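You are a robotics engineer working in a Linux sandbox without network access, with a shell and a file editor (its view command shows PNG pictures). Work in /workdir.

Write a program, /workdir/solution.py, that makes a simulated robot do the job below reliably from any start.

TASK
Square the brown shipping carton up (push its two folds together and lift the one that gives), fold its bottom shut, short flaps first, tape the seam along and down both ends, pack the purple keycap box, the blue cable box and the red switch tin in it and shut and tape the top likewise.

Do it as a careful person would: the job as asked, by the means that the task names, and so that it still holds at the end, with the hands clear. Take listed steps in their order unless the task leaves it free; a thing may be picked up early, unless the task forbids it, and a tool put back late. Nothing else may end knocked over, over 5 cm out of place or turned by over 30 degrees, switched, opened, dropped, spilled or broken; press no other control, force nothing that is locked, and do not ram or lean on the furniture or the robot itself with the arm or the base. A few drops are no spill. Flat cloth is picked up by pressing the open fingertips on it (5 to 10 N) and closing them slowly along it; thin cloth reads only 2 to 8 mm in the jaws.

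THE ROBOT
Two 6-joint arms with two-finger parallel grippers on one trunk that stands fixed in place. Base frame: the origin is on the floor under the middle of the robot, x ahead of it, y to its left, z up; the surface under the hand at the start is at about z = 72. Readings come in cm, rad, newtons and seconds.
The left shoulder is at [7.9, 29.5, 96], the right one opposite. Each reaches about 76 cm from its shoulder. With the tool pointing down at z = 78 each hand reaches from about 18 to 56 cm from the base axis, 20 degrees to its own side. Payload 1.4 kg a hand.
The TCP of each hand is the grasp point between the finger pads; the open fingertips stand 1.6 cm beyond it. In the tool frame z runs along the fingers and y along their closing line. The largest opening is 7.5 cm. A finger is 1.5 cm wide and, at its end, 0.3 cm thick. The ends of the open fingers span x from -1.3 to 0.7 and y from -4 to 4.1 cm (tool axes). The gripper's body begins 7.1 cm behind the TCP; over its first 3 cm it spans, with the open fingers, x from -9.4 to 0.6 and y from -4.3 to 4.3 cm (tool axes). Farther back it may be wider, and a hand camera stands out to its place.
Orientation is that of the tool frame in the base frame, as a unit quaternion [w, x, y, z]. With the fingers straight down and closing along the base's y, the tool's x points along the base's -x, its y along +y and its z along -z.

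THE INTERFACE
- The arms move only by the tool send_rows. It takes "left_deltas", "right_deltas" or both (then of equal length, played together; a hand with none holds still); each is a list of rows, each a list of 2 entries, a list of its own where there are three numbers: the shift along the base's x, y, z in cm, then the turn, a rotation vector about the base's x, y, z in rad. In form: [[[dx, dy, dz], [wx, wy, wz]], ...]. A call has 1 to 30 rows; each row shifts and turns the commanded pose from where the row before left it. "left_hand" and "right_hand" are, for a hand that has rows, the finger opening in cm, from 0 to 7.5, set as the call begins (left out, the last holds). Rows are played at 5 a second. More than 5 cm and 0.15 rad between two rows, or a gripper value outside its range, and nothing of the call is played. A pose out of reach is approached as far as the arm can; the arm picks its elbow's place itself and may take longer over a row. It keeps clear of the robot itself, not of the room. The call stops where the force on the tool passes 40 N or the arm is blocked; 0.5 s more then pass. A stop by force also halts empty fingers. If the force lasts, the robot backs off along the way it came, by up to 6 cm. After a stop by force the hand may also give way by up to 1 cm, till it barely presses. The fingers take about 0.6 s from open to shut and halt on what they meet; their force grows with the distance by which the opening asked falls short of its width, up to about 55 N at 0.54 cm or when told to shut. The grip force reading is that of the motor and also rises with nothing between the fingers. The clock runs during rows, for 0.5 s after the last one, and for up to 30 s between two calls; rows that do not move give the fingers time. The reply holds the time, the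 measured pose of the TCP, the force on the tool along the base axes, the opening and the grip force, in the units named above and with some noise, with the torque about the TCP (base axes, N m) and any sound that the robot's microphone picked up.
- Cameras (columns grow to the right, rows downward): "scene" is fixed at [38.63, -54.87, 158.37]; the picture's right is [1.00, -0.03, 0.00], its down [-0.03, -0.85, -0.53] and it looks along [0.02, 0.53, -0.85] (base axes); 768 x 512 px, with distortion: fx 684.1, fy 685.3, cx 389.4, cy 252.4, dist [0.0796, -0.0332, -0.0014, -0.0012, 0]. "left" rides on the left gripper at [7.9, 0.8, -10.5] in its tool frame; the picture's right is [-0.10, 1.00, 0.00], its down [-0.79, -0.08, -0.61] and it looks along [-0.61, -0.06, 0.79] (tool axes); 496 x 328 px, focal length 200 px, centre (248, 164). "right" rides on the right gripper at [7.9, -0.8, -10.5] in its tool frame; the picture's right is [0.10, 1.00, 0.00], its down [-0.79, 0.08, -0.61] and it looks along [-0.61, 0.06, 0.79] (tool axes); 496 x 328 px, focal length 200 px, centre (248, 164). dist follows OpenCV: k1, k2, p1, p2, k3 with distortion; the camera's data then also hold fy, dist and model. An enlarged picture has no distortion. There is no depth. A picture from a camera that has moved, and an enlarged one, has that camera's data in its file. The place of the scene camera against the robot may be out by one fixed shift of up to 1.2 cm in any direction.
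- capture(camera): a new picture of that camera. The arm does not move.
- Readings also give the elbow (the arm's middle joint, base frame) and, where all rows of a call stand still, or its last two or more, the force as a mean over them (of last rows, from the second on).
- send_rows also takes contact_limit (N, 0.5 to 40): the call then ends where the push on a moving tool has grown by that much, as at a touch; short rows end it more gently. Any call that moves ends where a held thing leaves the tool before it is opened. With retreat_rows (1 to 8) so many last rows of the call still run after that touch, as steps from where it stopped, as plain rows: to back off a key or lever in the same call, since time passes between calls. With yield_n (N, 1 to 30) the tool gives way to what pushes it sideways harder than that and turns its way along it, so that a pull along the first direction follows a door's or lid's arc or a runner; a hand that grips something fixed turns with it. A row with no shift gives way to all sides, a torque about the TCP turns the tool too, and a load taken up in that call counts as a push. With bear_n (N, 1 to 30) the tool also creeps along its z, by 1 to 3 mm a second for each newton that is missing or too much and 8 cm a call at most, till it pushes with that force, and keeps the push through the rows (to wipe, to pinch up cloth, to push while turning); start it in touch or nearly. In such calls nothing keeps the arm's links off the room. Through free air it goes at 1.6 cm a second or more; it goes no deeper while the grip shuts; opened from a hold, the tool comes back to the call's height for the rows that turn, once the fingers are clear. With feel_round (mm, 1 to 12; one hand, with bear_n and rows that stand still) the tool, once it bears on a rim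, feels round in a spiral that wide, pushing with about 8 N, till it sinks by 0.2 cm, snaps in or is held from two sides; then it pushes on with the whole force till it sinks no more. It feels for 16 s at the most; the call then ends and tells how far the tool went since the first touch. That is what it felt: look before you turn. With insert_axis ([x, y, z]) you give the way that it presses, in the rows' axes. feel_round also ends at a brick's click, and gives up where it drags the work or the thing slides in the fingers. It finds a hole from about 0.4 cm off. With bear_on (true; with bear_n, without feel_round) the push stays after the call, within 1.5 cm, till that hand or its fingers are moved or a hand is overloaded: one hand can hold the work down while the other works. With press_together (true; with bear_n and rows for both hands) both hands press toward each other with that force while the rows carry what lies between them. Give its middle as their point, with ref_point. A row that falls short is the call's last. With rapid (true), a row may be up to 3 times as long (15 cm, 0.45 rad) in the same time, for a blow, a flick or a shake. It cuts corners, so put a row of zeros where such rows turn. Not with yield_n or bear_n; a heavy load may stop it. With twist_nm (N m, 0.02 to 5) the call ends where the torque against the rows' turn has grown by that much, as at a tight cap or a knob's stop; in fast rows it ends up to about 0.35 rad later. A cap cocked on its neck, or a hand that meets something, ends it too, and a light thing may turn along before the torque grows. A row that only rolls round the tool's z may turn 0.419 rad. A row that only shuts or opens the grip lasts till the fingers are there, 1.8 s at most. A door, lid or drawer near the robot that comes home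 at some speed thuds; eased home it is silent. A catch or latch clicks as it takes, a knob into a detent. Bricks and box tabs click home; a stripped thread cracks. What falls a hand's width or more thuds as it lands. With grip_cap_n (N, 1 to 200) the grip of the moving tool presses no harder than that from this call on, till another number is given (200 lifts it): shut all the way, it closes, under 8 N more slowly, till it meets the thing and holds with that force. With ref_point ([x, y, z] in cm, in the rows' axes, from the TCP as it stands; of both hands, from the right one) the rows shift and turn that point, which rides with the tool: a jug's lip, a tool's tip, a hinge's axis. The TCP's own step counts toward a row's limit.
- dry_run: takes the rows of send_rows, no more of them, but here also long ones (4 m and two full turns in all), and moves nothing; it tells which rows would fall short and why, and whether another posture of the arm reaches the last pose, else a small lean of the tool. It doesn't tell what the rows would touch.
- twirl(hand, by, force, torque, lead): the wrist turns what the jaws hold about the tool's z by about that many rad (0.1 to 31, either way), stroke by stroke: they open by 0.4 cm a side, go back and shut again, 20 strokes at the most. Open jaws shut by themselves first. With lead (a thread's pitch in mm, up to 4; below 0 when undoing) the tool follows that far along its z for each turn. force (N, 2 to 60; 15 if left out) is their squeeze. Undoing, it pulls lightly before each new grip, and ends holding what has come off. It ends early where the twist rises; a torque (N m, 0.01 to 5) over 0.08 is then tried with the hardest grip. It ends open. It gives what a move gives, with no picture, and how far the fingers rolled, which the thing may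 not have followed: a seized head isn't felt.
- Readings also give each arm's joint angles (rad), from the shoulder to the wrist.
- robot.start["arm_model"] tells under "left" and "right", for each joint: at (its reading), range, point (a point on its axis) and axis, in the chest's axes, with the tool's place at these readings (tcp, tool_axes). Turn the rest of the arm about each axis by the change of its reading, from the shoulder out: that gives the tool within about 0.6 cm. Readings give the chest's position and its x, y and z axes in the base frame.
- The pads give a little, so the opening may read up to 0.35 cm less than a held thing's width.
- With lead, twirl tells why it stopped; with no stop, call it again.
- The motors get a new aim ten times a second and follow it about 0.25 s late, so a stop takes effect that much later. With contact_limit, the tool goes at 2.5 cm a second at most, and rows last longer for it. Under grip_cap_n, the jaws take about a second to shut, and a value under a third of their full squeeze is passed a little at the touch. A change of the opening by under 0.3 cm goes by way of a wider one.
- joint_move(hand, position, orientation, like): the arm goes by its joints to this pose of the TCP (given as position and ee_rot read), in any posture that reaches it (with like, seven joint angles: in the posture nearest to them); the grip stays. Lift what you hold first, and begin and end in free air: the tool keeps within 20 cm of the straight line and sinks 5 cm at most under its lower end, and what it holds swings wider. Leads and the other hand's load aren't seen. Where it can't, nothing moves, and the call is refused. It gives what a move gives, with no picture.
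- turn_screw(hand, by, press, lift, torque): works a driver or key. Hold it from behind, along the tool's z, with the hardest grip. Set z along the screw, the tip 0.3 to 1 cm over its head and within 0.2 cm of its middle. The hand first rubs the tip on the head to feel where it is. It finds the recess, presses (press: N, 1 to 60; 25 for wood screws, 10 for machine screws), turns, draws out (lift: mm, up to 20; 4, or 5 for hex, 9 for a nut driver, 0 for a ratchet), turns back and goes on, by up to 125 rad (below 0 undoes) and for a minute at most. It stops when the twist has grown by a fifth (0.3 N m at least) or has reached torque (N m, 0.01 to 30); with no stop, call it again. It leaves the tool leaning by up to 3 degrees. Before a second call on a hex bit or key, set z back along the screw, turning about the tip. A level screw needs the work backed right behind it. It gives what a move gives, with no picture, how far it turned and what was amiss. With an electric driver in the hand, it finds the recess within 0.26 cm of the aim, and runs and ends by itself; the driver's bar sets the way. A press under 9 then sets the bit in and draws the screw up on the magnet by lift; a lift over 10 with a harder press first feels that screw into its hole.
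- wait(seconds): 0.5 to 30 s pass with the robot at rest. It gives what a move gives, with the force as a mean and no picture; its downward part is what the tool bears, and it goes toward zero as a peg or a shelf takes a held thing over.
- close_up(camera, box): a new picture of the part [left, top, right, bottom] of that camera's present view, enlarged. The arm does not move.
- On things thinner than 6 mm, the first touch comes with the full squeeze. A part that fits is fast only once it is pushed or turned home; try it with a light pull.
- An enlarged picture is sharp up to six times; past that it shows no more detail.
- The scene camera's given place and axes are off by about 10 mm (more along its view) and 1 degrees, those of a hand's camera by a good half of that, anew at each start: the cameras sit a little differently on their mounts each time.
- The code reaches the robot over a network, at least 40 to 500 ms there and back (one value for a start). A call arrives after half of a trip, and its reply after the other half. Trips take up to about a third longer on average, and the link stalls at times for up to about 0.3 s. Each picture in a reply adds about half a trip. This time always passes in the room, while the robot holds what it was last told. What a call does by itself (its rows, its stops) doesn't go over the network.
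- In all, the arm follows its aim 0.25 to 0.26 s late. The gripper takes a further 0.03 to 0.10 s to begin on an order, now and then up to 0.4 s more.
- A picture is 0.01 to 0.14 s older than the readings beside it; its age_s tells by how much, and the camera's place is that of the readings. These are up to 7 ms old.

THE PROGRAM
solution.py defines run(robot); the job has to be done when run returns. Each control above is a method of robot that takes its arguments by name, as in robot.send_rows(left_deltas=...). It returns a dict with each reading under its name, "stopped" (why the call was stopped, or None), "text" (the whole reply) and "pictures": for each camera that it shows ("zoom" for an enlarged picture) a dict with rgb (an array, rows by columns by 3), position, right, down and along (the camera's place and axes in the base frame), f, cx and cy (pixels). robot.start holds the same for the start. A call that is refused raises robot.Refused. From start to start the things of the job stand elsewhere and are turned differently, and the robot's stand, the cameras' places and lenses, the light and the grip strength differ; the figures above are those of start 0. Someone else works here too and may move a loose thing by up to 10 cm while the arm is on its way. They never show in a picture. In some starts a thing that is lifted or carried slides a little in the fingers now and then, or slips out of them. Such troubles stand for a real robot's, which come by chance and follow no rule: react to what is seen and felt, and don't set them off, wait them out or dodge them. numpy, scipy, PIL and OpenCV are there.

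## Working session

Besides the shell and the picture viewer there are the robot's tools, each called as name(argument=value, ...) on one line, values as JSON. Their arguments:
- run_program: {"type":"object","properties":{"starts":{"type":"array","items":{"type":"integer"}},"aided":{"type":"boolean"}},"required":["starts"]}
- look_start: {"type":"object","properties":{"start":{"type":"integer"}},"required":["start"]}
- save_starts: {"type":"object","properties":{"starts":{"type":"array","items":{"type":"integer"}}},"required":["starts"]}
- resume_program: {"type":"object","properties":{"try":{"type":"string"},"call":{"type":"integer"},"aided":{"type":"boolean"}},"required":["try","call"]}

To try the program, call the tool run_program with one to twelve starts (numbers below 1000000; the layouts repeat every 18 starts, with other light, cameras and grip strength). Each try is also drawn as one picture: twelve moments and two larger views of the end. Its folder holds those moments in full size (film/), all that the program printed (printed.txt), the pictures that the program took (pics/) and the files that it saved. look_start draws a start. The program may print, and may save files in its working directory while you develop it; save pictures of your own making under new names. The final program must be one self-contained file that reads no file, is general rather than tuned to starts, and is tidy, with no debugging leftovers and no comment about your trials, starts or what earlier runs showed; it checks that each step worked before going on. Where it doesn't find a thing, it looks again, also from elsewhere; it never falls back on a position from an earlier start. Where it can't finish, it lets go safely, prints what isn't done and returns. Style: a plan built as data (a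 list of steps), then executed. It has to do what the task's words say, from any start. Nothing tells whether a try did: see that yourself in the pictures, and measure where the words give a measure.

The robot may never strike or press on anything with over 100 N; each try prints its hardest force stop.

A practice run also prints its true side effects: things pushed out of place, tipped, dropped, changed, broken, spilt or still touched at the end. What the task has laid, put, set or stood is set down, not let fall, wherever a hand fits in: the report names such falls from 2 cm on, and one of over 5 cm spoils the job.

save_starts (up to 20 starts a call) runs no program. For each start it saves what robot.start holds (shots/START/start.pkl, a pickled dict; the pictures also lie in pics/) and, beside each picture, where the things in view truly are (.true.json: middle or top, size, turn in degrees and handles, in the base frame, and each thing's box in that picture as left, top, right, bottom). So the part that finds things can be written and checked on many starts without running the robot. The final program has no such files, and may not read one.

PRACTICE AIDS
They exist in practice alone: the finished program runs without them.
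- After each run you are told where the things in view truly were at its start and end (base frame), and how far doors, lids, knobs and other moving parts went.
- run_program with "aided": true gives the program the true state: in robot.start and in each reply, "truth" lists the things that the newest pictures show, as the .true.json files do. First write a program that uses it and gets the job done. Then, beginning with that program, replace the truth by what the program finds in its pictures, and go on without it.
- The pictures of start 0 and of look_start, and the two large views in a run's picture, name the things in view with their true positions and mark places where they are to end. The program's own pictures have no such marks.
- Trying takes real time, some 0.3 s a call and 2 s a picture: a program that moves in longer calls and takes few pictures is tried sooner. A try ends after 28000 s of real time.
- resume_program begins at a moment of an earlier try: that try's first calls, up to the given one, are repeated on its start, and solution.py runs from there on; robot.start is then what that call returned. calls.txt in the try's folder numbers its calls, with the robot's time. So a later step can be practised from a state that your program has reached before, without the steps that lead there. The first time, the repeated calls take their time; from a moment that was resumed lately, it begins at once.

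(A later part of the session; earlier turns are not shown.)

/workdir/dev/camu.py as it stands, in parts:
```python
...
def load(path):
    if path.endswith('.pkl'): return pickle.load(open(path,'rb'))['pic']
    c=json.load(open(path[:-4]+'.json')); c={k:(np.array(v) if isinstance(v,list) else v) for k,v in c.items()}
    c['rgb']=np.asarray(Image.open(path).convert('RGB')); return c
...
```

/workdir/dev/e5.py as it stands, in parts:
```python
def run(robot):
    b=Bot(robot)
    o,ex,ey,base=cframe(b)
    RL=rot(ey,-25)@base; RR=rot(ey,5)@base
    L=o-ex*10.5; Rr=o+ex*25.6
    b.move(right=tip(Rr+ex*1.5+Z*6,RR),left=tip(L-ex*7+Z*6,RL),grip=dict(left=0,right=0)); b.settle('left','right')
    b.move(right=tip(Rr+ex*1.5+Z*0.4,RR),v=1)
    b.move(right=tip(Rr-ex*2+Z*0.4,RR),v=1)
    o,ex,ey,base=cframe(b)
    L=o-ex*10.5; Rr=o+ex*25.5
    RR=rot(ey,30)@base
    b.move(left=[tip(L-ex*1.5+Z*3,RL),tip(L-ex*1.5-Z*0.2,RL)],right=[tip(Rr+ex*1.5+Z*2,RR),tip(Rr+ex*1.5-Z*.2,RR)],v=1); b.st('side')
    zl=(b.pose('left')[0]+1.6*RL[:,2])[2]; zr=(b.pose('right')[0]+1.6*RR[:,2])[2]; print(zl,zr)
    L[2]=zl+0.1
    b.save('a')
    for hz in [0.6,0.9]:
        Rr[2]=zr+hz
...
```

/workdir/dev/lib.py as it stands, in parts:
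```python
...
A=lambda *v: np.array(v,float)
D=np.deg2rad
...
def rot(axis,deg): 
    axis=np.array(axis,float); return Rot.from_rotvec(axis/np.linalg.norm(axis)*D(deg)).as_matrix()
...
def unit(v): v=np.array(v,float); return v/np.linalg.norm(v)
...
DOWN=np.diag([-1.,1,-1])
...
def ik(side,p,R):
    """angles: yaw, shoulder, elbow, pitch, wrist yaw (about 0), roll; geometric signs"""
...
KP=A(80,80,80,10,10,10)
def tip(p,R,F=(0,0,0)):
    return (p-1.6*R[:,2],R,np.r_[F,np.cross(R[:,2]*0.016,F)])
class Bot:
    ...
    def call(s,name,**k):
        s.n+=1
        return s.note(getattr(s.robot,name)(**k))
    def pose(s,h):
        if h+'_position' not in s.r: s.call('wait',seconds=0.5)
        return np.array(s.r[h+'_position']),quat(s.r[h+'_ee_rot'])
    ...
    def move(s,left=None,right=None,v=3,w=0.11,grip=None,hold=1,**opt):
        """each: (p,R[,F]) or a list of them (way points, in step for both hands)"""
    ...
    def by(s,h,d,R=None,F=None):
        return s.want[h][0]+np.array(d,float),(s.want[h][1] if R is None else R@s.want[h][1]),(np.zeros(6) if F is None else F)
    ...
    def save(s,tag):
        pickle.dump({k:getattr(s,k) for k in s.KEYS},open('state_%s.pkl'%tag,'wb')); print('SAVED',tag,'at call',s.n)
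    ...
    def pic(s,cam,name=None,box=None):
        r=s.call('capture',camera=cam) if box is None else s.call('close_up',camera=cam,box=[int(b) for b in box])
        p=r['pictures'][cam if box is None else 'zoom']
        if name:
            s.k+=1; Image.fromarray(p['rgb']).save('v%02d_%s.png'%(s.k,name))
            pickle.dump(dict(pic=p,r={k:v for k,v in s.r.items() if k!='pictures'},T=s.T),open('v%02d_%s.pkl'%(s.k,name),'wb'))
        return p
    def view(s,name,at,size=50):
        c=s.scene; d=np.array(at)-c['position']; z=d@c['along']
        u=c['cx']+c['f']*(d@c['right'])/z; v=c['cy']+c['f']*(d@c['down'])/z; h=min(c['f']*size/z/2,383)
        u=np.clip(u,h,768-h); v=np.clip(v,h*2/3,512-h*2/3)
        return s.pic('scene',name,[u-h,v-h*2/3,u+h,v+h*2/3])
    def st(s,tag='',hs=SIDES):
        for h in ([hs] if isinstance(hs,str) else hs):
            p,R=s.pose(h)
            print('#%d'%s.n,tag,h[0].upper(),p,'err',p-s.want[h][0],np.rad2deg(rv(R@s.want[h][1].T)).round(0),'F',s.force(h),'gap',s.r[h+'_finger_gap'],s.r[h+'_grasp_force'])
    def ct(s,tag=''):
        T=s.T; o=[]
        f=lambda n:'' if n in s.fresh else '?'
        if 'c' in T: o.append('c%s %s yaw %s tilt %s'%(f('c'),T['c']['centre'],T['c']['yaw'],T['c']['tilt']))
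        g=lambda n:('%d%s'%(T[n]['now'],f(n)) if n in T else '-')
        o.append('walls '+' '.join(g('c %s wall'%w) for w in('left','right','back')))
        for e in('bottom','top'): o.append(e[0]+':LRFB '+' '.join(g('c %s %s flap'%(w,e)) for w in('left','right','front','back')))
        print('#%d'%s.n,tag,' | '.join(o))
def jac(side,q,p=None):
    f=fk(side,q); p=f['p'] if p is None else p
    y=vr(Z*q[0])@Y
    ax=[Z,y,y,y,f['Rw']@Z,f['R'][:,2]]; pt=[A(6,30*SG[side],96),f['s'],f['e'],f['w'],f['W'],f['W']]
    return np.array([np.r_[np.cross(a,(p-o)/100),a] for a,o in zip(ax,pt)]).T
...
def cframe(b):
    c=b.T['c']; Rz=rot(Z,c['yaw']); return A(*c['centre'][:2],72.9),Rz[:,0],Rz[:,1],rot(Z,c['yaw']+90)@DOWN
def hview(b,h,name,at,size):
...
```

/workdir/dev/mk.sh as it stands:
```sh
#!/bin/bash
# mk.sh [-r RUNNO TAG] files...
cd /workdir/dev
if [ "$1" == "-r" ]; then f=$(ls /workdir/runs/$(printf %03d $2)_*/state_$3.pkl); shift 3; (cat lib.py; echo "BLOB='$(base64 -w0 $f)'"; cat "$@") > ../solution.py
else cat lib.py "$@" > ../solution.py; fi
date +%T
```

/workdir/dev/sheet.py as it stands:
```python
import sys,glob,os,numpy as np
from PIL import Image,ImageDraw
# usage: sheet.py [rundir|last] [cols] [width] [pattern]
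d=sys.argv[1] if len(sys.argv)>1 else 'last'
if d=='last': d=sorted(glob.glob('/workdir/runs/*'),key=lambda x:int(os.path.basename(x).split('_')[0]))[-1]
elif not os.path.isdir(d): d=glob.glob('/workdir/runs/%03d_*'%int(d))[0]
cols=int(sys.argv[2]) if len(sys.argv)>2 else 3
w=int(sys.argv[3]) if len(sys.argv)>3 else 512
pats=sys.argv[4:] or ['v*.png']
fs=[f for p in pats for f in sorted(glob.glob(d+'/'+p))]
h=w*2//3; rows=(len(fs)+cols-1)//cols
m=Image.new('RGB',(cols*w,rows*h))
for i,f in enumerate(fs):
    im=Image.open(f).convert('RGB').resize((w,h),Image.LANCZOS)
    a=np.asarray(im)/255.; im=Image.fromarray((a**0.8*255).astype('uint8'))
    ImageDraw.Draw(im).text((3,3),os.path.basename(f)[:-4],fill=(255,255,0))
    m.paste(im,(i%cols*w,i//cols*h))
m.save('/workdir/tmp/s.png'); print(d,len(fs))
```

View /workdir/tmp/s.png

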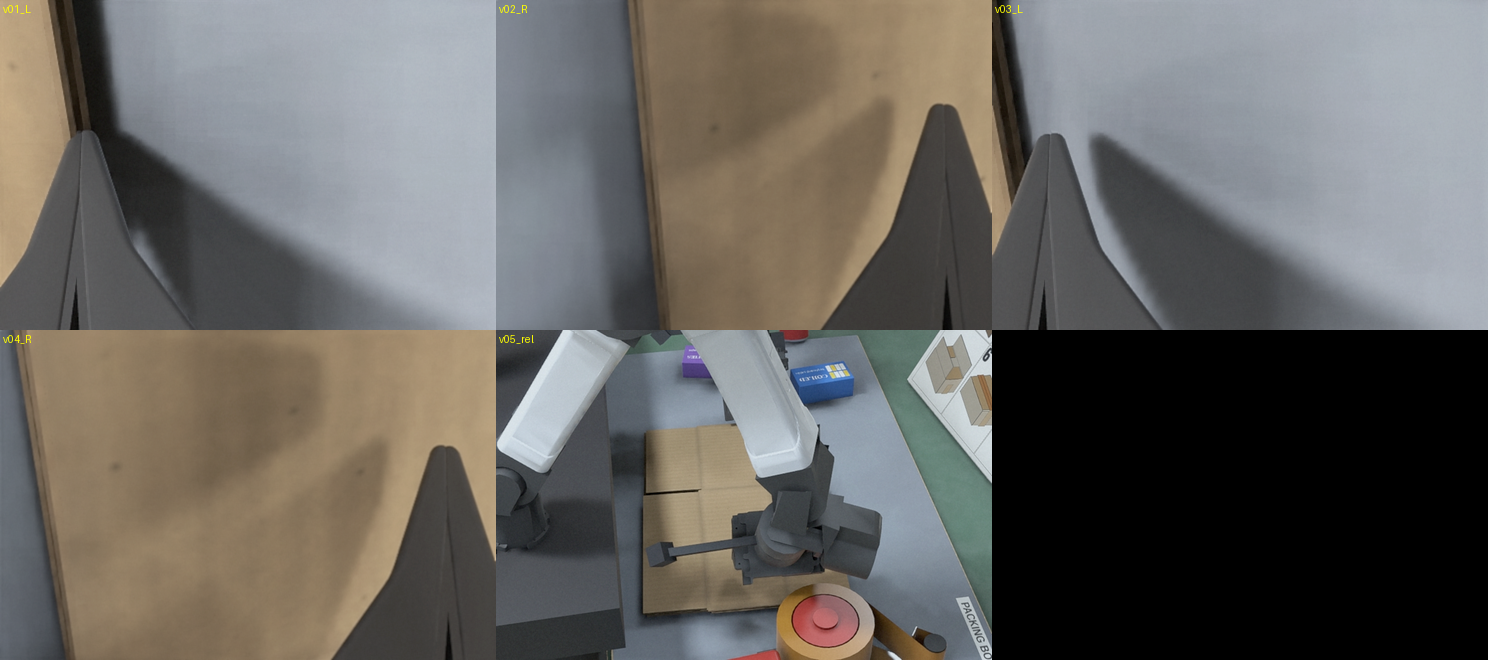

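```bash
cd /workdir/dev && python3 - <<'E'
s=open('e5.py').read()
s=s.replace("""    b.move(right=tip(Rr+ex*1.5+Z*0.4,RR),v=1)
    b.move(right=tip(Rr-ex*2+Z*0.4,RR),v=1)
""","")
s=s.replace("    o,ex,ey,base=cframe(b)\n    RL","    b.move(left=(A(36,5,95),DOWN)); b.pic('left'); b.pic('right'); b.pic('scene')\n    o,ex,ey,base=cframe(b)\n    RL")
open('e5.py','w').write(s)
s=open('lib.py').read()
s=s.replace("""    c=b.T['c']; Rz=rot(Z,c['yaw']); return A(*c['centre'][:2],72.9),""","""    c=b.T['c inside']; Rz=rot(Z,c['yaw']); return A(*c['top'][:2],72.9)+4.2*Rz[:,1],""")
open('lib.py','w').write(s)
E
./mk.sh e5.py
```

```text
00:37:12
```

run_program(starts=[14], aided=true)

```text
start 14: the program ran to its end; ended at 21 s after 16 calls; force stops 0; side effects: order carton is still touched; order carton right is still touched; order carton back is still touched; order carton left is still touched; picture: runs/010_start14/film.png
truly, at the start (base frame, cm): purple keycap box middle [35.2, 11.8, 74.4], turned 154.0 degrees; brown shipping carton inside top [31.4, -10.9, 80.7], turned -99.0 degrees; blue cable box middle [49.5, 12.6, 74.7], turned 4.0 degrees; red switch tin middle [54.0, -3.8, 75.0], turned 119.0 degrees; folded purple t-shirt middle [29.5, 49.9, 75.1], turned -89.0 degrees; folded purple t-shirt middle [29.2, 50.2, 73.0], turned -91.0 degrees; brown shipping carton left bottom flap middle [27.9, -7.3, 73.7], turned to 0.0 degrees (shut 90.0, open 0.0); brown shipping carton front bottom flap middle [27.0, -10.2, 73.1], turned to 0.0 degrees (shut 90.0, open 0.0); brown shipping carton left wall middle [36.0, -8.6, 73.7], turned to 2.0 degrees (shut 90.0, open 0.0); brown shipping carton back bottom flap middle [24.6, -25.0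, 74.0], turned to 0.0 degrees (shut 90.0, open 0.0); purple t-shirt middle [58.1, 45.1, 74.4], its own corners (two of the hem, then the upper outer ends) [[51.3, 44.0, 72.1], [53.8, 44.3, 72.2], [61.4, 40.6, 72.1], [50.6, 56.0, 72.1]], the middle of its top edge [62.7, 50.1, 72.2], 20% lying open; brown shipping carton back wall middle [33.1, -26.4, 74.0], turned to 178.0 degrees (shut 90.0, open 0.0); brown shipping carton left top flap middle [44.1, -10.0, 73.7], turned to 0.0 degrees (shut 90.0, open 0.0); brown shipping carton front top flap middle [44.0, -13.0, 73.1], turned to 0.0 degrees (shut 90.0, open 0.0); brown shipping carton right bottom flap middle [24.5, -28.0, 73.3], turned to -0.0 degrees (shut 90.0, open 0.0); packing board middle [37.9, -24.3, 72.4], turned -92.0 degrees
truly, at the end (base frame, cm): brown shipping carton middle [35.5, -11.6, 73.1], turned -99.0 degrees; purple keycap box middle [35.2, 11.8, 74.4], turned 154.0 degrees; brown shipping carton inside top [31.3, -11.0, 80.7], turned -99.0 degrees; blue cable box middle [49.5, 12.6, 74.7], turned 4.0 degrees; red switch tin middle [54.0, -3.8, 75.0], turned 119.0 degrees; brown shipping carton left wall middle [36.0, -8.5, 74.7], turned to 9.6 degrees (shut 90.0, open 0.0); brown shipping carton right wall middle [32.6, -29.3, 74.3], turned to 9.6 degrees (shut 90.0, open 0.0); brown shipping carton left bottom flap middle [27.9, -7.2, 74.7], turned to 0.0 degrees (shut 90.0, open 0.0); brown shipping carton back wall middle [33.1, -26.2, 76.0], turned to 170.4 degrees (shut 90.0, open 0.0); brown shipping carton right bottom flap middle [24.5, -28.0, 74.3], turned to -0.0 degrees (shut 90.0, open 0.0); brown shipping carton left top flap middle [44.1, -9.9, 74.7], turned to 0.0 degrees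 (shut 90.0, open 0.0); brown shipping carton front bottom flap middle [27.0, -10.2, 73.1], turned to 0.0 degrees (shut 90.0, open 0.0); brown shipping carton back bottom flap middle [24.6, -24.8, 76.0], turned to 0.0 degrees (shut 90.0, open 0.0); brown shipping carton back top flap middle [41.6, -27.6, 76.0], turned to 0.0 degrees (shut 90.0, open 0.0); brown shipping carton front top flap middle [44.0, -13.0, 73.1], turned to 0.0 degrees (shut 90.0, open 0.0); packing board middle [37.9, -24.3, 72.4], turned -92.0 degrees
truly, parts that move: brown shipping carton left bottom flap turns from 90 (shut) to 0 (open) degrees: 0 at the start, 0 to 0 on the way, 0 at the end; brown shipping carton front bottom flap turns from 90 (shut) to 0 (open) degrees: 0 at the start, 0 to 0 on the way, 0 at the end; brown shipping carton left wall turns from 90 (shut) to 0 (open) degrees: 2 at the start, 2 to 9.6 on the way, 9.6 at the end; brown shipping carton back bottom flap turns from 90 (shut) to 0 (open) degrees: 0 at the start, 0 to 0 on the way, 0 at the end; brown shipping carton back wall turns from 90 (shut) to 0 (open) degrees: 178 at the start, 170.4 to 178 on the way, 170.4 at the end; brown shipping carton left top flap turns from 90 (shut) to 0 (open) degrees: 0 at the start, 0 to 0 on the way, 0 at the end; brown shipping carton front top flap turns from 90 (shut) to 0 (open) degrees: 0 at the start, 0 to 0 on the way, 0 at the end; brown shipping carton right bottom flap turns from 90 (shut) to 0 (open) degrees: -0 at the start, -0 to -0 on the way, -0 at the end
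#8 side L [36.62  1.08 74.24] err [-0.91  0.12  0.09] [-0.  1. -0.] F [0.2 3.4 5.3] gap 0.0 43.6
#8 side R [ 31.26 -39.3   74.92] err [ 0.06 -0.29  0.83] [ 0. -0. -1.] F [-2.4  0.8  8.8] gap 0.0 34.4
72.78990754074135 73.5343593539449
SAVED a at call 8
#9 up L [36.81  0.52 74.35] err [-0.64  0.05  0.01] [-0.  1. -0.] F [-4.4  2.5  1. ] gap 0.0 44.2
#9 up R [ 31.03 -38.38  75.62] err [-0.25  0.14  0.1 ] [ 0.  0. -0.] F [ 1.7 -3.3 -2.3] gap 0.0 34.2
#10 touch L [36.83 -0.84 74.44] err [-0.42 -0.03  0.1 ] [-0.  1. -0.] F [-3.9  3.   0.9] gap 0.0 43.6
#10 touch R [ 31.23 -37.1   75.48] err [-0.28 -0.06 -0.04] [-0.  0.  0.] F [ 2.  -2.6 -0.7] gap 0.0 34.1
#10  c [35.5, -11.6, 73.1] yaw -99.0 tilt 0 | walls 2 2 178 | b:LRFB 0 0 0 0 | t:LRFB 0 0 0 0
#14 push L [36.72 -1.23 74.54] err [-0.53 -0.42  0.2 ] [-1.  1. -0.] F [-0.5 10.   3.2] gap 0.0 44.1
#14 push R [ 31.26 -36.59  77.35] err [-0.25  0.45  0.33] [ 1.  0. -0.] F [-2.3 -7.6 -1.8] gap 0.0 33.9
#14  c [35.5, -11.6, 73.5] yaw -99.0 tilt 3 | walls 2 2 178 | b:LRFB 0 0 0 0 | t:LRFB 0 0 0 0
#15 push L [36.73 -1.54 74.63] err [-0.52 -0.73  0.29] [-1.  1. -0.] F [ 1.3 19.1  2.7] gap 0.0 43.4
#15 push R [ 31.43 -36.31  77.78] err [-0.08  0.73  0.76] [ 2.  1. -1.] F [ -2.4 -18.3  -0.8] gap 0.0 33.4
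#15  c [35.5, -11.6, 73.1] yaw -99.0 tilt 0 | walls 9 9 170 | b:LRFB 0 0 0 0 | t:LRFB 0 0 0 0
SAVED b at call 16
```

```bash
cd /workdir/dev && python3 sheet.py last 3 496
```

```text
/workdir/runs/010_start14 3
```

View /workdir/tmp/s.png

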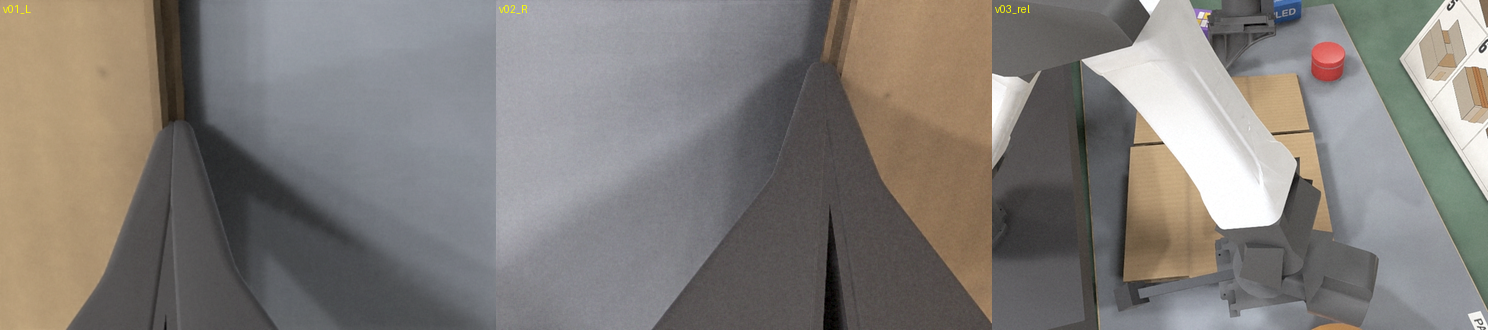

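```bash
cd /workdir/dev
cat > e6.py <<'E'
def run(robot):
    b=Bot(robot); b.pic('scene')
    o,ex,ey,base=cframe(b)
    RL=b.want['left'][1]; RR=b.want['right'][1]
    L=b.want['left'][0]+1.6*RL[:,2]
    B=o+ex*10.5+Z*.9
    def arc(th,r=15.0): return B+r*(ex*np.cos(D(th))+Z*np.sin(D(th)))
    b.move(left=tip(L,RL,ex*6-Z),right=tip(arc(12),RR,-ex*6+Z*.5),v=.7); b.st(); b.ct()
    for th,f in [(25,3),(45,1),(65,1),(90,.5)]:
        b.move(left=tip(L,rot(ey,-25-th/5)@base,ex*f),right=tip(arc(th),rot(ey,30+th/4)@base,-ex*f),v=.7); b.st('lift'); b.ct()
    b.view('90',o+ex*7,70)
    b.save('a')
    b.move(right=b.by('right',ex*10-Z*1),v=1); b.ct('rel')
    for t in (2,10,30): b.call('wait',seconds=t); b.ct('%ds'%t)
    b.view('rel',o+ex*7,70)
E
./mk.sh -r 10 b e6.py
```

```text
00:38:43
```

resume_program(try="runs/010_start14", call=16, aided=true)

```text
start 14: the program ran to its end; ended at 81 s after 13 calls; force stops 0; side effects: oc work board is still touched; picture: runs/011_start14/film.png
truly, at the start (base frame, cm): purple keycap box middle [35.2, 11.8, 74.4], turned 154.0 degrees; brown shipping carton inside top [31.4, -10.9, 80.7], turned -99.0 degrees; blue cable box middle [49.5, 12.6, 74.7], turned 4.0 degrees; red switch tin middle [54.0, -3.8, 75.0], turned 119.0 degrees; folded purple t-shirt middle [29.5, 49.9, 75.1], turned -89.0 degrees; folded purple t-shirt middle [29.2, 50.2, 73.0], turned -91.0 degrees; brown shipping carton left bottom flap middle [27.9, -7.3, 73.7], turned to 0.0 degrees (shut 90.0, open 0.0); brown shipping carton front bottom flap middle [27.0, -10.2, 73.1], turned to 0.0 degrees (shut 90.0, open 0.0); brown shipping carton left wall middle [36.0, -8.6, 73.7], turned to 2.0 degrees (shut 90.0,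 open 0.0); brown shipping carton back bottom flap middle [24.6, -25.0, 74.0], turned to 0.0 degrees (shut 90.0, open 0.0); purple t-shirt middle [58.1, 45.1, 74.4], its own corners (two of the hem, then the upper outer ends) [[51.3, 44.0, 72.1], [53.8, 44.3, 72.2], [61.4, 40.6, 72.1], [50.6, 56.0, 72.1]], the middle of its top edge [62.7, 50.1, 72.2], 20% lying open; brown shipping carton back wall middle [33.1, -26.4, 74.0], turned to 178.0 degrees (shut 90.0, open 0.0); brown shipping carton left top flap middle [44.1, -10.0, 73.7], turned to 0.0 degrees (shut 90.0, open 0.0); brown shipping carton front top flap middle [44.0, -13.0, 73.1], turned to 0.0 degrees (shut 90.0, open 0.0); brown shipping carton right bottom flap middle [24.5, -28.0, 73.3], turned to -0.0 degrees (shut 90.0, open 0.0); packing board middle [37.9, -24.3, 72.4], turned -92.0 degrees
truly, at the end (base frame, cm): purple keycap box middle [35.2, 11.8, 74.4], turned 154.0 degrees; brown shipping carton inside top [31.3, -11.3, 80.7], turned -99.0 degrees; blue cable box middle [49.5, 12.6, 74.7], turned 4.0 degrees; red switch tin middle [54.0, -3.8, 75.0], turned 119.0 degrees; brown shipping carton left wall middle [36.0, -9.0, 73.7], turned to 2.0 degrees (shut 90.0, open 0.0); brown shipping carton left bottom flap middle [27.8, -7.7, 73.7], turned to 0.0 degrees (shut 90.0, open 0.0); brown shipping carton left top flap middle [44.1, -10.2, 73.7], turned to 0.0 degrees (shut 90.0, open 0.0); brown shipping carton front bottom flap middle [27.0, -10.6, 73.1], turned to 0.0 degrees (shut 90.0, open 0.0); brown shipping carton right wall middle [32.7, -29.7, 73.3], turned to 2.0 degrees (shut 90.0, open 0.0); brown shipping carton front top flap middle [44.0, -13.3, 73.1], turned to 0.0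 degrees (shut 90.0, open 0.0); brown shipping carton back wall middle [33.2, -26.7, 74.0], turned to 178.0 degrees (shut 90.0, open 0.0); brown shipping carton right bottom flap middle [24.6, -28.4, 73.3], turned to -0.0 degrees (shut 90.0, open 0.0); brown shipping carton right top flap middle [40.8, -31.0, 73.3], turned to -0.0 degrees (shut 90.0, open 0.0); brown shipping carton back bottom flap middle [24.6, -25.4, 74.0], turned to 0.2 degrees (shut 90.0, open 0.0); brown shipping carton back top flap middle [41.7, -28.1, 74.0], turned to 0.2 degrees (shut 90.0, open 0.0); packing board middle [37.9, -24.3, 72.4], turned -92.0 degrees
truly, parts that move: brown shipping carton left bottom flap turns from 90 (shut) to 0 (open) degrees: 0 at the start, 0 to 0 on the way, 0 at the end; brown shipping carton front bottom flap turns from 90 (shut) to 0 (open) degrees: 0 at the start, 0 to 0 on the way, 0 at the end; brown shipping carton left wall turns from 90 (shut) to 0 (open) degrees: 2 at the start, 2 to 9.7 on the way, 2 at the end; brown shipping carton back bottom flap turns from 90 (shut) to 0 (open) degrees: 0 at the start, 0 to 0.2 on the way, 0.2 at the end; brown shipping carton back wall turns from 90 (shut) to 0 (open) degrees: 178 at the start, 170.4 to 178 on the way, 178 at the end; brown shipping carton left top flap turns from 90 (shut) to 0 (open) degrees: 0 at the start, 0 to 0 on the way, 0 at the end; brown shipping carton front top flap turns from 90 (shut) to 0 (open) degrees: 0 at the start, 0 to 0 on the way, 0 at the end; brown shipping carton right bottom flap turns from 90 (shut) to 0 (open) degrees: -0 at the start, -0 to -0 on the way, -0 at the end
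#19  L [36.69 -1.21 74.51] err [-0.56 -0.4   0.17] [-1.  1. -0.] F [-1.5  5.4  0.9] gap 0.0 43.6
#19  R [ 31.39 -36.71  78.86] err [0.   0.6  0.56] [ 2.  0. -0.] F [-0.7 -3.  -2.6] gap 0.0 34.1
#19  c? [35.5, -11.6, 73.1] yaw -99.0 tilt 0 | walls 6 9? 173 | b:LRFB 0 0 0 0 | t:LRFB 0 0? 0 0
#20 lift L [36.71 -1.17 74.33] err [-0.56 -0.48  0.05] [-2.  1. -0.] F [ 3.9 -0.9  0.9] gap 0.0 43.4
#20 lift R [ 31.3  -35.65  81.99] err [-0.23  0.74  0.56] [ 2.  0. -1.] F [-0.7  0.4 -2.2] gap 0.0 33.9
#20  c? [35.5, -11.6, 73.1] yaw -99.0 tilt 0 | walls 2 9? 178 | b:LRFB 0 0 0 0 | t:LRFB 0 0? 0 0
#21 lift L [36.75 -0.65 74.11] err [-0.53 -0.05 -0.11] [-0.  1. -1.] F [-0.4 -0.7  0.9] gap 0.0 44.0
#21 lift R [ 31.99 -33.48  85.84] err [0.01 0.07 0.23] [ 0.  0. -0.] F [-0.1 -0.3 -1.8] gap 0.0 34.2
#21  c? [35.5, -11.6, 73.1] yaw -99.0 tilt 0 | walls 2 9? 178 | b:LRFB 0 0 0 0 | t:LRFB 0 0? 0 0
#22 lift L [36.63 -0.55 74.13] err [-0.67 -0.04 -0.02] [-0.  0. -1.] F [-0.4 -0.4  1.7] gap 0.0 43.3
#22 lift R [ 32.31 -29.13  88.75] err [-0.32  0.3   0.25] [ 0.  1. -0.] F [ 2.8 -2.3 -0.4] gap 0.0 34.1
#22  c? [35.5, -11.6, 73.1] yaw -99.0 tilt 0 | walls 2 9? 178 | b:LRFB 0 0 0 0 | t:LRFB 0 0? 0 0
#23 lift L [36.78 -0.3  73.97] err [-0.53  0.1  -0.09] [-0.  0. -0.] F [ 0.3 -1.2  1.7] gap 0.0 43.5
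#23 lift R [ 33.63 -23.41  89.76] err [ 0.02 -0.13 -0.01] [-0. -0.  0.] F [ 3.4 -2.6 -0.4] gap 0.0 34.2
#23  c? [35.5, -11.6, 73.1] yaw -99.0 tilt 0 | walls 2 9? 178 | b:LRFB 0 0 0 0 | t:LRFB 0 0? 0 0
SAVED a at call 24
#25 rel c? [35.5, -11.6, 73.1] yaw -99.0 tilt 0 | walls 2 2 178 | b:LRFB 0 0 0 0 | t:LRFB 0 0 0 0
#26 2s c? [35.5, -11.6, 73.1] yaw -99.0 tilt 0 | walls 2 2 178 | b:LRFB 0 0 0 0 | t:LRFB 0 0 0 0
#27 10s c? [35.5, -11.6, 73.1] yaw -99.0 tilt 0 | walls 2 2 178 | b:LRFB 0 0 0 0 | t:LRFB 0 0 0 0
#28 30s c? [35.5, -11.6, 73.1] yaw -99.0 tilt 0 | walls 2 2 178 | b:LRFB 0 0 0 0 | t:LRFB 0 0 0 0
```

```bash
cd /workdir/dev && python3 sheet.py last 3 496
```

```text
/workdir/runs/011_start14 2
```

View /workdir/tmp/s.png

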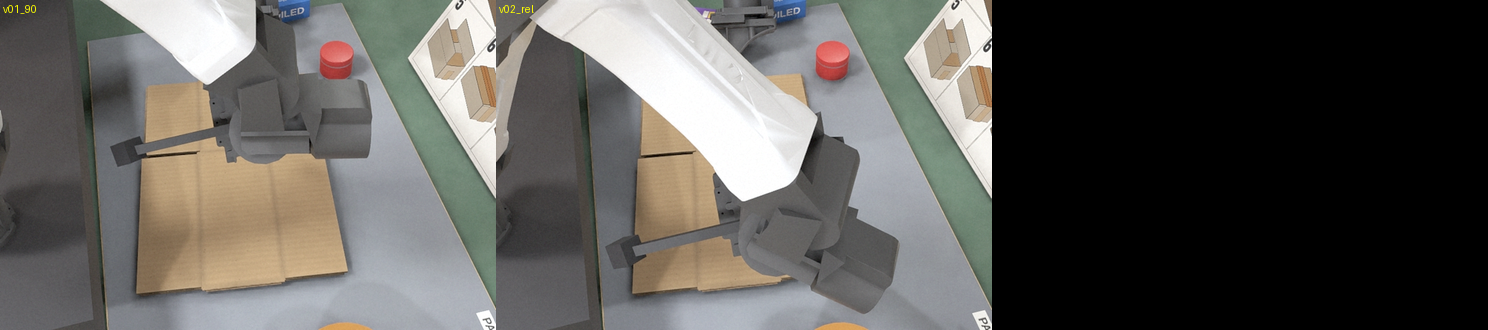

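```bash
cd /workdir/dev && cat >> lib.py <<'E'
def felt(b,h):
    """force that the tool puts on the world, from joint lag (friction band removed)"""
    q=ik(h,*b.pose(h))[0]; qc=ik(h,*b.cmd[h])[0]
    tau=(qc-q-b.slip[h]*b.band[h]*0.5)*KP
    return q,tau
def push(b,h,at):
    q,tau=felt(b,h); w=1/(b.band[h]*KP)
    if b.load[h] is not None:
        m,c=b.load[h]; tau=tau-jac(h,q).T@np.r_[Z*m,np.cross(b.pose(h)[1]@c/100,Z*m)]
    return np.linalg.lstsq(jac(h,q,at)[:3].T*w[:,None],tau*w,rcond=None)[0]
def tipat(b,h): p,R=b.pose(h); return p+1.6*R[:,2]
E
cat > e6.py <<'E'
def run(robot):
    b=Bot(robot); b.pic('scene')
    o,ex,ey,base=cframe(b)
    RL=b.want['left'][1]; RR=b.want['right'][1]
    L=b.want['left'][0]+1.6*RL[:,2]
    B=o+ex*10.5+Z*.3
    def arc(th,r=14.7): return B+r*(ex*np.cos(D(th))+Z*np.sin(D(th)))
    for th,f in [(14,19),(20,16),(30,12),(45,8),(65,5),(90,3)]:
        d=unit(arc(th)-L); F=-f*unit(d*.7+.3*unit(arc(th)-B))
        b.move(left=tip(L,rot(ey,-25-th/5)@base,-ex*(F@ex)-Z),right=tip(arc(th),rot(ey,30+th/4)@base,F),v=.7)
        print(tipat(b,'right')-arc(th),push(b,'right',tipat(b,'right')),push(b,'left',tipat(b,'left'))); b.ct()
    b.view('90',o+ex*7,70)
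    b.save('a')
    b.move(right=b.by('right',ex*10-Z*1),v=1); b.ct('rel')
    for t in (2,10,30): b.call('wait',seconds=t); b.ct('%ds'%t)
    b.view('rel',o+ex*7,70)
E
./mk.sh -r 10 b e6.py
```

```text
00:41:18
```

resume_program(try="runs/010_start14", call=16, aided=true)

```text
start 14: the program ran to its end; ended at 81 s after 14 calls; force stops 0; side effects: oc work board is still touched; picture: runs/012_start14/film.png
truly, at the start (base frame, cm): purple keycap box middle [35.2, 11.8, 74.4], turned 154.0 degrees; brown shipping carton inside top [31.4, -10.9, 80.7], turned -99.0 degrees; blue cable box middle [49.5, 12.6, 74.7], turned 4.0 degrees; red switch tin middle [54.0, -3.8, 75.0], turned 119.0 degrees; folded purple t-shirt middle [29.5, 49.9, 75.1], turned -89.0 degrees; folded purple t-shirt middle [29.2, 50.2, 73.0], turned -91.0 degrees; brown shipping carton left bottom flap middle [27.9, -7.3, 73.7], turned to 0.0 degrees (shut 90.0, open 0.0); brown shipping carton front bottom flap middle [27.0, -10.2, 73.1], turned to 0.0 degrees (shut 90.0, open 0.0); brown shipping carton left wall middle [36.0, -8.6, 73.7], turned to 2.0 degrees (shut 90.0, open 0.0); brown shipping carton back bottom flap middle [24.6, -25.0, 74.0], turned to 0.0 degrees (shut 90.0, open 0.0); purple t-shirt middle [58.1, 45.1, 74.4], its own corners (two of the hem, then the upper outer ends) [[51.3, 44.0, 72.1], [53.8, 44.3, 72.2], [61.4, 40.6, 72.1], [50.6, 56.0, 72.1]], the middle of its top edge [62.7, 50.1, 72.2], 20% lying open; brown shipping carton back wall middle [33.1, -26.4, 74.0], turned to 178.0 degrees (shut 90.0, open 0.0); brown shipping carton left top flap middle [44.1, -10.0, 73.7], turned to 0.0 degrees (shut 90.0, open 0.0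); brown shipping carton front top flap middle [44.0, -13.0, 73.1], turned to 0.0 degrees (shut 90.0, open 0.0); brown shipping carton right bottom flap middle [24.5, -28.0, 73.3], turned to -0.0 degrees (shut 90.0, open 0.0); packing board middle [37.9, -24.3, 72.4], turned -92.0 degrees
truly, at the end (base frame, cm): brown shipping carton middle [35.7, -11.4, 73.1], turned -98.0 degrees; purple keycap box middle [35.2, 11.8, 74.4], turned 154.0 degrees; brown shipping carton inside top [31.5, -10.8, 80.7], turned -98.0 degrees; blue cable box middle [49.5, 12.6, 74.7], turned 4.0 degrees; red switch tin middle [54.0, -3.8, 75.0], turned 119.0 degrees; brown shipping carton left wall middle [36.3, -7.2, 77.5], turned to 33.0 degrees (shut 90.0, open 0.0); brown shipping carton left bottom flap middle [28.1, -6.0, 77.5], turned to 0.0 degrees (shut 90.0, open 0.0); brown shipping carton right wall middle [33.2, -28.2, 77.2], turned to 33.0 degrees (shut 90.0, open 0.0); brown shipping carton back wall middle [33.8, -23.9, 81.6], turned to 147.0 degrees (shut 90.0, open 0.0); brown shipping carton left top flap middle [44.5, -8.4, 77.5], turned to 0.0 degrees (shut 90.0, open 0.0); brown shipping carton right bottom flap middle [25.1, -26.9, 77.2], turned to -0.0 degrees (shut 90.0, open 0.0); brown shipping carton back bottom flap middle [25.3, -22.6, 81.6], turned to 0.0 degrees (shut 90.0, open 0.0); brown shipping carton front bottom flap middle [27.1, -10.2, 73.1], turned to 0.0 degrees (shut 90.0, open 0.0); brown shipping carton right top flap middle [41.4, -29.3, 77.2], turned to -0.0 degrees (shut 90.0, open 0.0); brown shipping carton back top flap middle [42.4, -25.1, 81.6], turned to 0.0 degrees (shut 90.0, open 0.0); brown shipping carton front top flap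 middle [44.2, -12.7, 73.1], turned to 0.0 degrees (shut 90.0, open 0.0)
truly, parts that move: brown shipping carton left bottom flap turns from 90 (shut) to 0 (open) degrees: 0 at the start, 0 to 0 on the way, 0 at the end; brown shipping carton front bottom flap turns from 90 (shut) to 0 (open) degrees: 0 at the start, 0 to 0 on the way, 0 at the end; brown shipping carton left wall turns from 90 (shut) to 0 (open) degrees: 2 at the start, 2 to 90.4 on the way, 33 at the end; brown shipping carton back bottom flap turns from 90 (shut) to 0 (open) degrees: 0 at the start, 0 to 0 on the way, 0 at the end; brown shipping carton back wall turns from 90 (shut) to 0 (open) degrees: 178 at the start, 89.6 to 178 on the way, 147 at the end; brown shipping carton left top flap turns from 90 (shut) to 0 (open) degrees: 0 at the start, 0 to 0 on the way, 0 at the end; brown shipping carton front top flap turns from 90 (shut) to 0 (open) degrees: 0 at the start, 0 to 0 on the way, 0 at the end; brown shipping carton right bottom flap turns from 90 (shut) to 0 (open) degrees: -0 at the start, -0 to -0 on the way, -0 at the end
[0.32 0.47 0.56] [ 3.24 14.61  2.13] [ -2.12 -16.67   1.29]
#19  c [35.6, -11.7, 73.1] yaw -99.0 tilt 0 | walls 12 12 167 | b:LRFB 0 0 0 0 | t:LRFB 0 0? 0 0
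[0.29 0.21 0.05] [ 2.41 12.01  1.73] [ -1.59 -13.7    0.98]
#20  c [35.6, -11.7, 73.1] yaw -99.0 tilt 0 | walls 16 16 163 | b:LRFB 0 0 0 0 | t:LRFB 0 0? 0 0
[ 0.27 -0.14 -0.21] [ 1.6  10.28 -1.58] [-0.89 -9.54  1.15]
#21  c [35.6, -11.7, 73.1] yaw -99.0 tilt 0 | walls 25 25 154 | b:LRFB 0 0 0 0 | t:LRFB 0 0? 0 0
[ 0.15 -0.7  -0.3 ] [ 1.52  7.76 -1.88] [-0.81 -4.74  1.01]
#22  c [35.6, -11.7, 73.1] yaw -99.0 tilt 0 | walls 38 38 141 | b:LRFB 0 0 0 0 | t:LRFB 0 0? 0 0
[ 0.2  -0.47  0.43] [ 0.55  6.87 -5.16] [-0.1  -2.51  1.15]
#23  c [35.6, -11.5, 73.1] yaw -99.0 tilt 0 | walls 60 60 119 | b:LRFB 0 0 0 0 | t:LRFB 0 0? 0 0
[0.36 0.16 0.89] [ 0.03  2.93 -4.7 ] [ 0.18 -0.91  1.43]
#24  c [35.6, -11.4, 73.2] yaw -99.0 tilt 0 | walls 90 90 89 | b:LRFB 0 0 0 0 | t:LRFB 0 0? 0 0
SAVED a at call 25
#26 rel c [35.7, -11.4, 73.1] yaw -98.0 tilt 0 | walls 33 33 147 | b:LRFB 0 0 0 0 | t:LRFB 0 0 0 0
#27 2s c [35.7, -11.4, 73.1] yaw -98.0 tilt 0 | walls 33 33 147 | b:LRFB 0 0 0 0 | t:LRFB 0 0 0 0
#28 10s c [35.7, -11.4, 73.1] yaw -98.0 tilt 0 | walls 33 33 147 | b:LRFB 0 0 0 0 | t:LRFB 0 0 0 0
#29 30s c [35.7, -11.4, 73.1] yaw -98.0 tilt 0 | walls 33 33 147 | b:LRFB 0 0 0 0 | t:LRFB 0 0 0 0
```

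```bash
cd /workdir/dev && python3 sheet.py last 2 496
```

```text
/workdir/runs/012_start14 2
```

View /workdir/tmp/s.png

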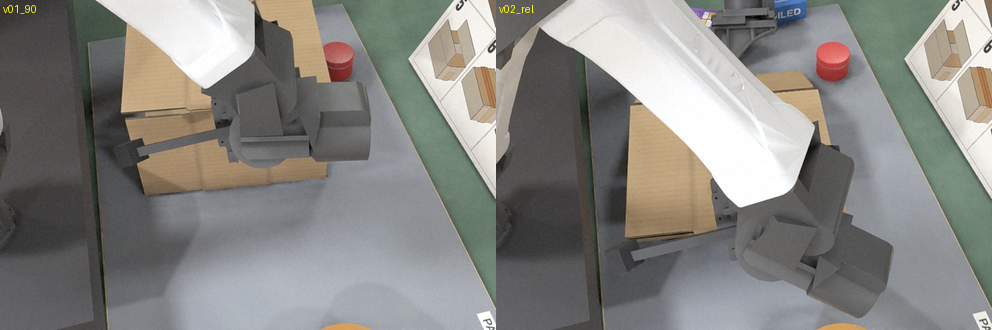

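```bash
cd /workdir/dev && cat > e7.py <<'E'
def run(robot):
    b=Bot(robot); b.pic('scene')
    o,ex,ey,base=cframe(b)
    B=o+ex*10.5+Z*.3
    def arc(th,r=15.3): return B+r*(ex*np.cos(D(th))+Z*np.sin(D(th)))
    def go(ths,f=3):
        b.move(right=[tip(arc(th),rot(ey,min(52,30+th/4)-max(0,th-90)/2)@base,-f*unit(arc(th)-B)) for th in ths],v=.8)
        F=push(b,'right',tipat(b,'right')); r=tipat(b,'right')-B
        print(ths[-1],'now',b.T['c left wall']['now'],'tilt',b.T['c']['tilt'],'M',round(-np.cross(r,F)@ey,1),tipat(b,'right')-arc(ths[-1]))
    def rel(th0):
        b.move(right=b.by('right',unit(arc(th0)-B)*2.5),v=1); b.call('wait',seconds=1); b.ct('rel')
        th=b.T['c left wall']['now']
        b.move(right=[tip(arc(t,18),rot(ey,min(52,30+t/4)-max(0,t-90)/2)@base) for t in np.linspace(th0,th,6)]); b.ct('rel')
        return b.T['c left wall']['now']
    b.move(left=b.by('left',-ex*10+Z*18))
    for th in (105,120,135,150): go([th-7,th])
    b.view('150',o,70)
    b.save('a')
    for th in (135,120,105,90): go([th+7,th])
    th=rel(90)
    b.view('rel',o,70)
    b.save('b')
E
./mk.sh -r 12 a e7.py
```

```text
00:43:20
```

resume_program(try="runs/012_start14", call=25, aided=true)

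```text
start 14: the program ran to its end; ended at 60 s after 16 calls; force stops 0; side effects: none; picture: runs/013_start14/film.png
truly, at the start (base frame, cm): purple keycap box middle [35.2, 11.8, 74.4], turned 154.0 degrees; brown shipping carton inside top [31.4, -10.9, 80.7], turned -99.0 degrees; blue cable box middle [49.5, 12.6, 74.7], turned 4.0 degrees; red switch tin middle [54.0, -3.8, 75.0], turned 119.0 degrees; folded purple t-shirt middle [29.5, 49.9, 75.1], turned -89.0 degrees; folded purple t-shirt middle [29.2, 50.2, 73.0], turned -91.0 degrees; brown shipping carton left bottom flap middle [27.9, -7.3, 73.7], turned to 0.0 degrees (shut 90.0, open 0.0); brown shipping carton front bottom flap middle [27.0, -10.2, 73.1], turned to 0.0 degrees (shut 90.0, open 0.0); brown shipping carton left wall middle [36.0, -8.6, 73.7], turned to 2.0 degrees (shut 90.0, open 0.0); brown shipping carton back bottom flap middle [24.6, -25.0, 74.0], turned to 0.0 degrees (shut 90.0, open 0.0); purple t-shirt middle [58.1, 45.1, 74.4], its own corners (two of the hem, then the upper outer ends) [[51.3, 44.0, 72.1], [53.8, 44.3, 72.2], [61.4, 40.6, 72.1], [50.6, 56.0, 72.1]], the middle of its top edge [62.7, 50.1, 72.2], 20% lying open; brown shipping carton back wall middle [33.1, -26.4, 74.0], turned to 178.0 degrees (shut 90.0, open 0.0); brown shipping carton left top flap middle [44.1, -10.0, 73.7], turned to 0.0 degrees (shut 90.0, open 0.0); brown shipping carton front top flap middle [44.0, -13.0, 73.1], turned to 0.0 degrees (shut 90.0, open 0.0); brown shipping carton right bottom flap middle [24.5, -28.0, 73.3], turned to -0.0 degrees (shut 90.0, open 0.0); packing board middle [37.9, -24.3, 72.4], turned -92.0 degrees
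truly, at the end (base frame, cm): brown shipping carton middle [35.6, -11.3, 73.1], turned -99.0 degrees; purple keycap box middle [35.2, 11.8, 74.4], turned 154.0 degrees; blue cable box middle [49.5, 12.6, 74.7], turned 4.0 degrees; red switch tin middle [54.0, -3.8, 75.0], turned 119.0 degrees; brown shipping carton right wall middle [33.9, -21.9, 80.8], turned to 89.1 degrees (shut 90.0, open 0.0); brown shipping carton back wall middle [35.5, -11.5, 88.4], turned to 90.9 degrees (shut 90.0, open 0.0); brown shipping carton right bottom flap middle [25.8, -20.7, 80.7], turned to -0.0 degrees (shut 90.0, open 0.0); brown shipping carton right top flap middle [42.1, -23.2, 80.7], turned to -0.0 degrees (shut 90.0, open 0.0); brown shipping carton back bottom flap middle [27.0, -10.2, 88.4], turned to 0.0 degrees (shut 90.0, open 0.0); brown shipping carton back top flap middle [44.1, -12.8, 88.4], turned to 0.0 degrees (shut 90.0, open 0.0); brown shipping carton left wall middle [37.2, -0.8, 80.8], turned to 89.1 degrees (shut 90.0, open 0.0); brown shipping carton left top flap middle [45.3, -2.1, 80.8], turned to 0.0 degrees (shut 90.0, open 0.0); brown shipping carton left bottom flap middle [29.0, 0.4, 80.8], turned to 0.0 degrees (shut 90.0, open 0.0); packing board middle [37.9, -24.3, 72.4], turned -92.0 degrees; brown shipping carton front bottom flap middle [27.0, -9.9, 73.1], turned to 0.1 degrees (shut 90.0, open 0.0); brown shipping carton front top flap middle [44.1, -12.6, 73.1], turned to 0.1 degrees (shut 90.0, open 0.0)
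truly, parts that move: brown shipping carton left bottom flap turns from 90 (shut) to 0 (open) degrees: 0 at the start, 0 to 0 on the way, 0 at the end; brown shipping carton front bottom flap turns from 90 (shut) to 0 (open) degrees: 0 at the start, 0 to 0.1 on the way, 0.1 at the end; brown shipping carton left wall turns from 90 (shut) to 0 (open) degrees: 2 at the start, 2 to 135.1 on the way, 89.1 at the end; brown shipping carton back bottom flap turns from 90 (shut) to 0 (open) degrees: 0 at the start, 0 to 0 on the way, 0 at the end; brown shipping carton back wall turns from 90 (shut) to 0 (open) degrees: 178 at the start, 45 to 178 on the way, 90.9 at the end; brown shipping carton left top flap turns from 90 (shut) to 0 (open) degrees: 0 at the start, 0 to 0 on the way, 0 at the end; brown shipping carton front top flap turns from 90 (shut) to 0 (open) degrees: 0 at the start, 0 to 0.1 on the way, 0.1 at the end; brown shipping carton right bottom flap turns from 90 (shut) to 0 (open) degrees: -0 at the start, -0 to -0 on the way, -0 at the end
105 now 103.7 tilt 0 M 44.9 [ 0.04 -0.41  0.12]
120 now 120.2 tilt 0 M 19.3 [-0.25 -0.87 -0.96]
135 now 134.9 tilt 0 M 54.7 [-0.4  -1.33 -0.81]
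150 now 135.1 tilt 0 M 376.7 [-0.9  -3.58  2.37]
SAVED a at call 33
135 now 134.5 tilt 0 M -16.9 [-0.76 -1.6  -0.96]
120 now 119.1 tilt 0 M -28.3 [-0.45 -1.3  -1.18]
105 now 102.0 tilt 0 M -2.7 [-0.34 -1.13 -1.05]
90 now 89.1 tilt 0 M -4.5 [ 0.12 -0.85 -1.18]
#39 rel c [35.6, -11.3, 73.1] yaw -99.0 tilt 0 | walls 89 89 90 | b:LRFB 0 0 0 0 | t:LRFB 0 0 0? 0
#40 rel c [35.6, -11.3, 73.1] yaw -99.0 tilt 0 | walls 89 89 90 | b:LRFB 0 0 0 0 | t:LRFB 0 0 0? 0
SAVED b at call 41
```

```bash
cd /workdir/dev && python3 sheet.py last 2 496; tail -n 15 ../runs/012*/calls.txt
```

```text
/workdir/runs/013_start14 2
16 20.8 s close_up
17 22.0 s wait
18 22.1 s capture
19 23.4 s send_rows
20 24.8 s send_rows
21 26.5 s send_rows
22 28.5 s send_rows
23 30.9 s send_rows
24 33.6 s send_rows
25 33.7 s close_up
26 37.0 s send_rows
27 39.6 s wait
28 50.2 s wait
29 80.8 s wait
30 80.9 s close_up
```

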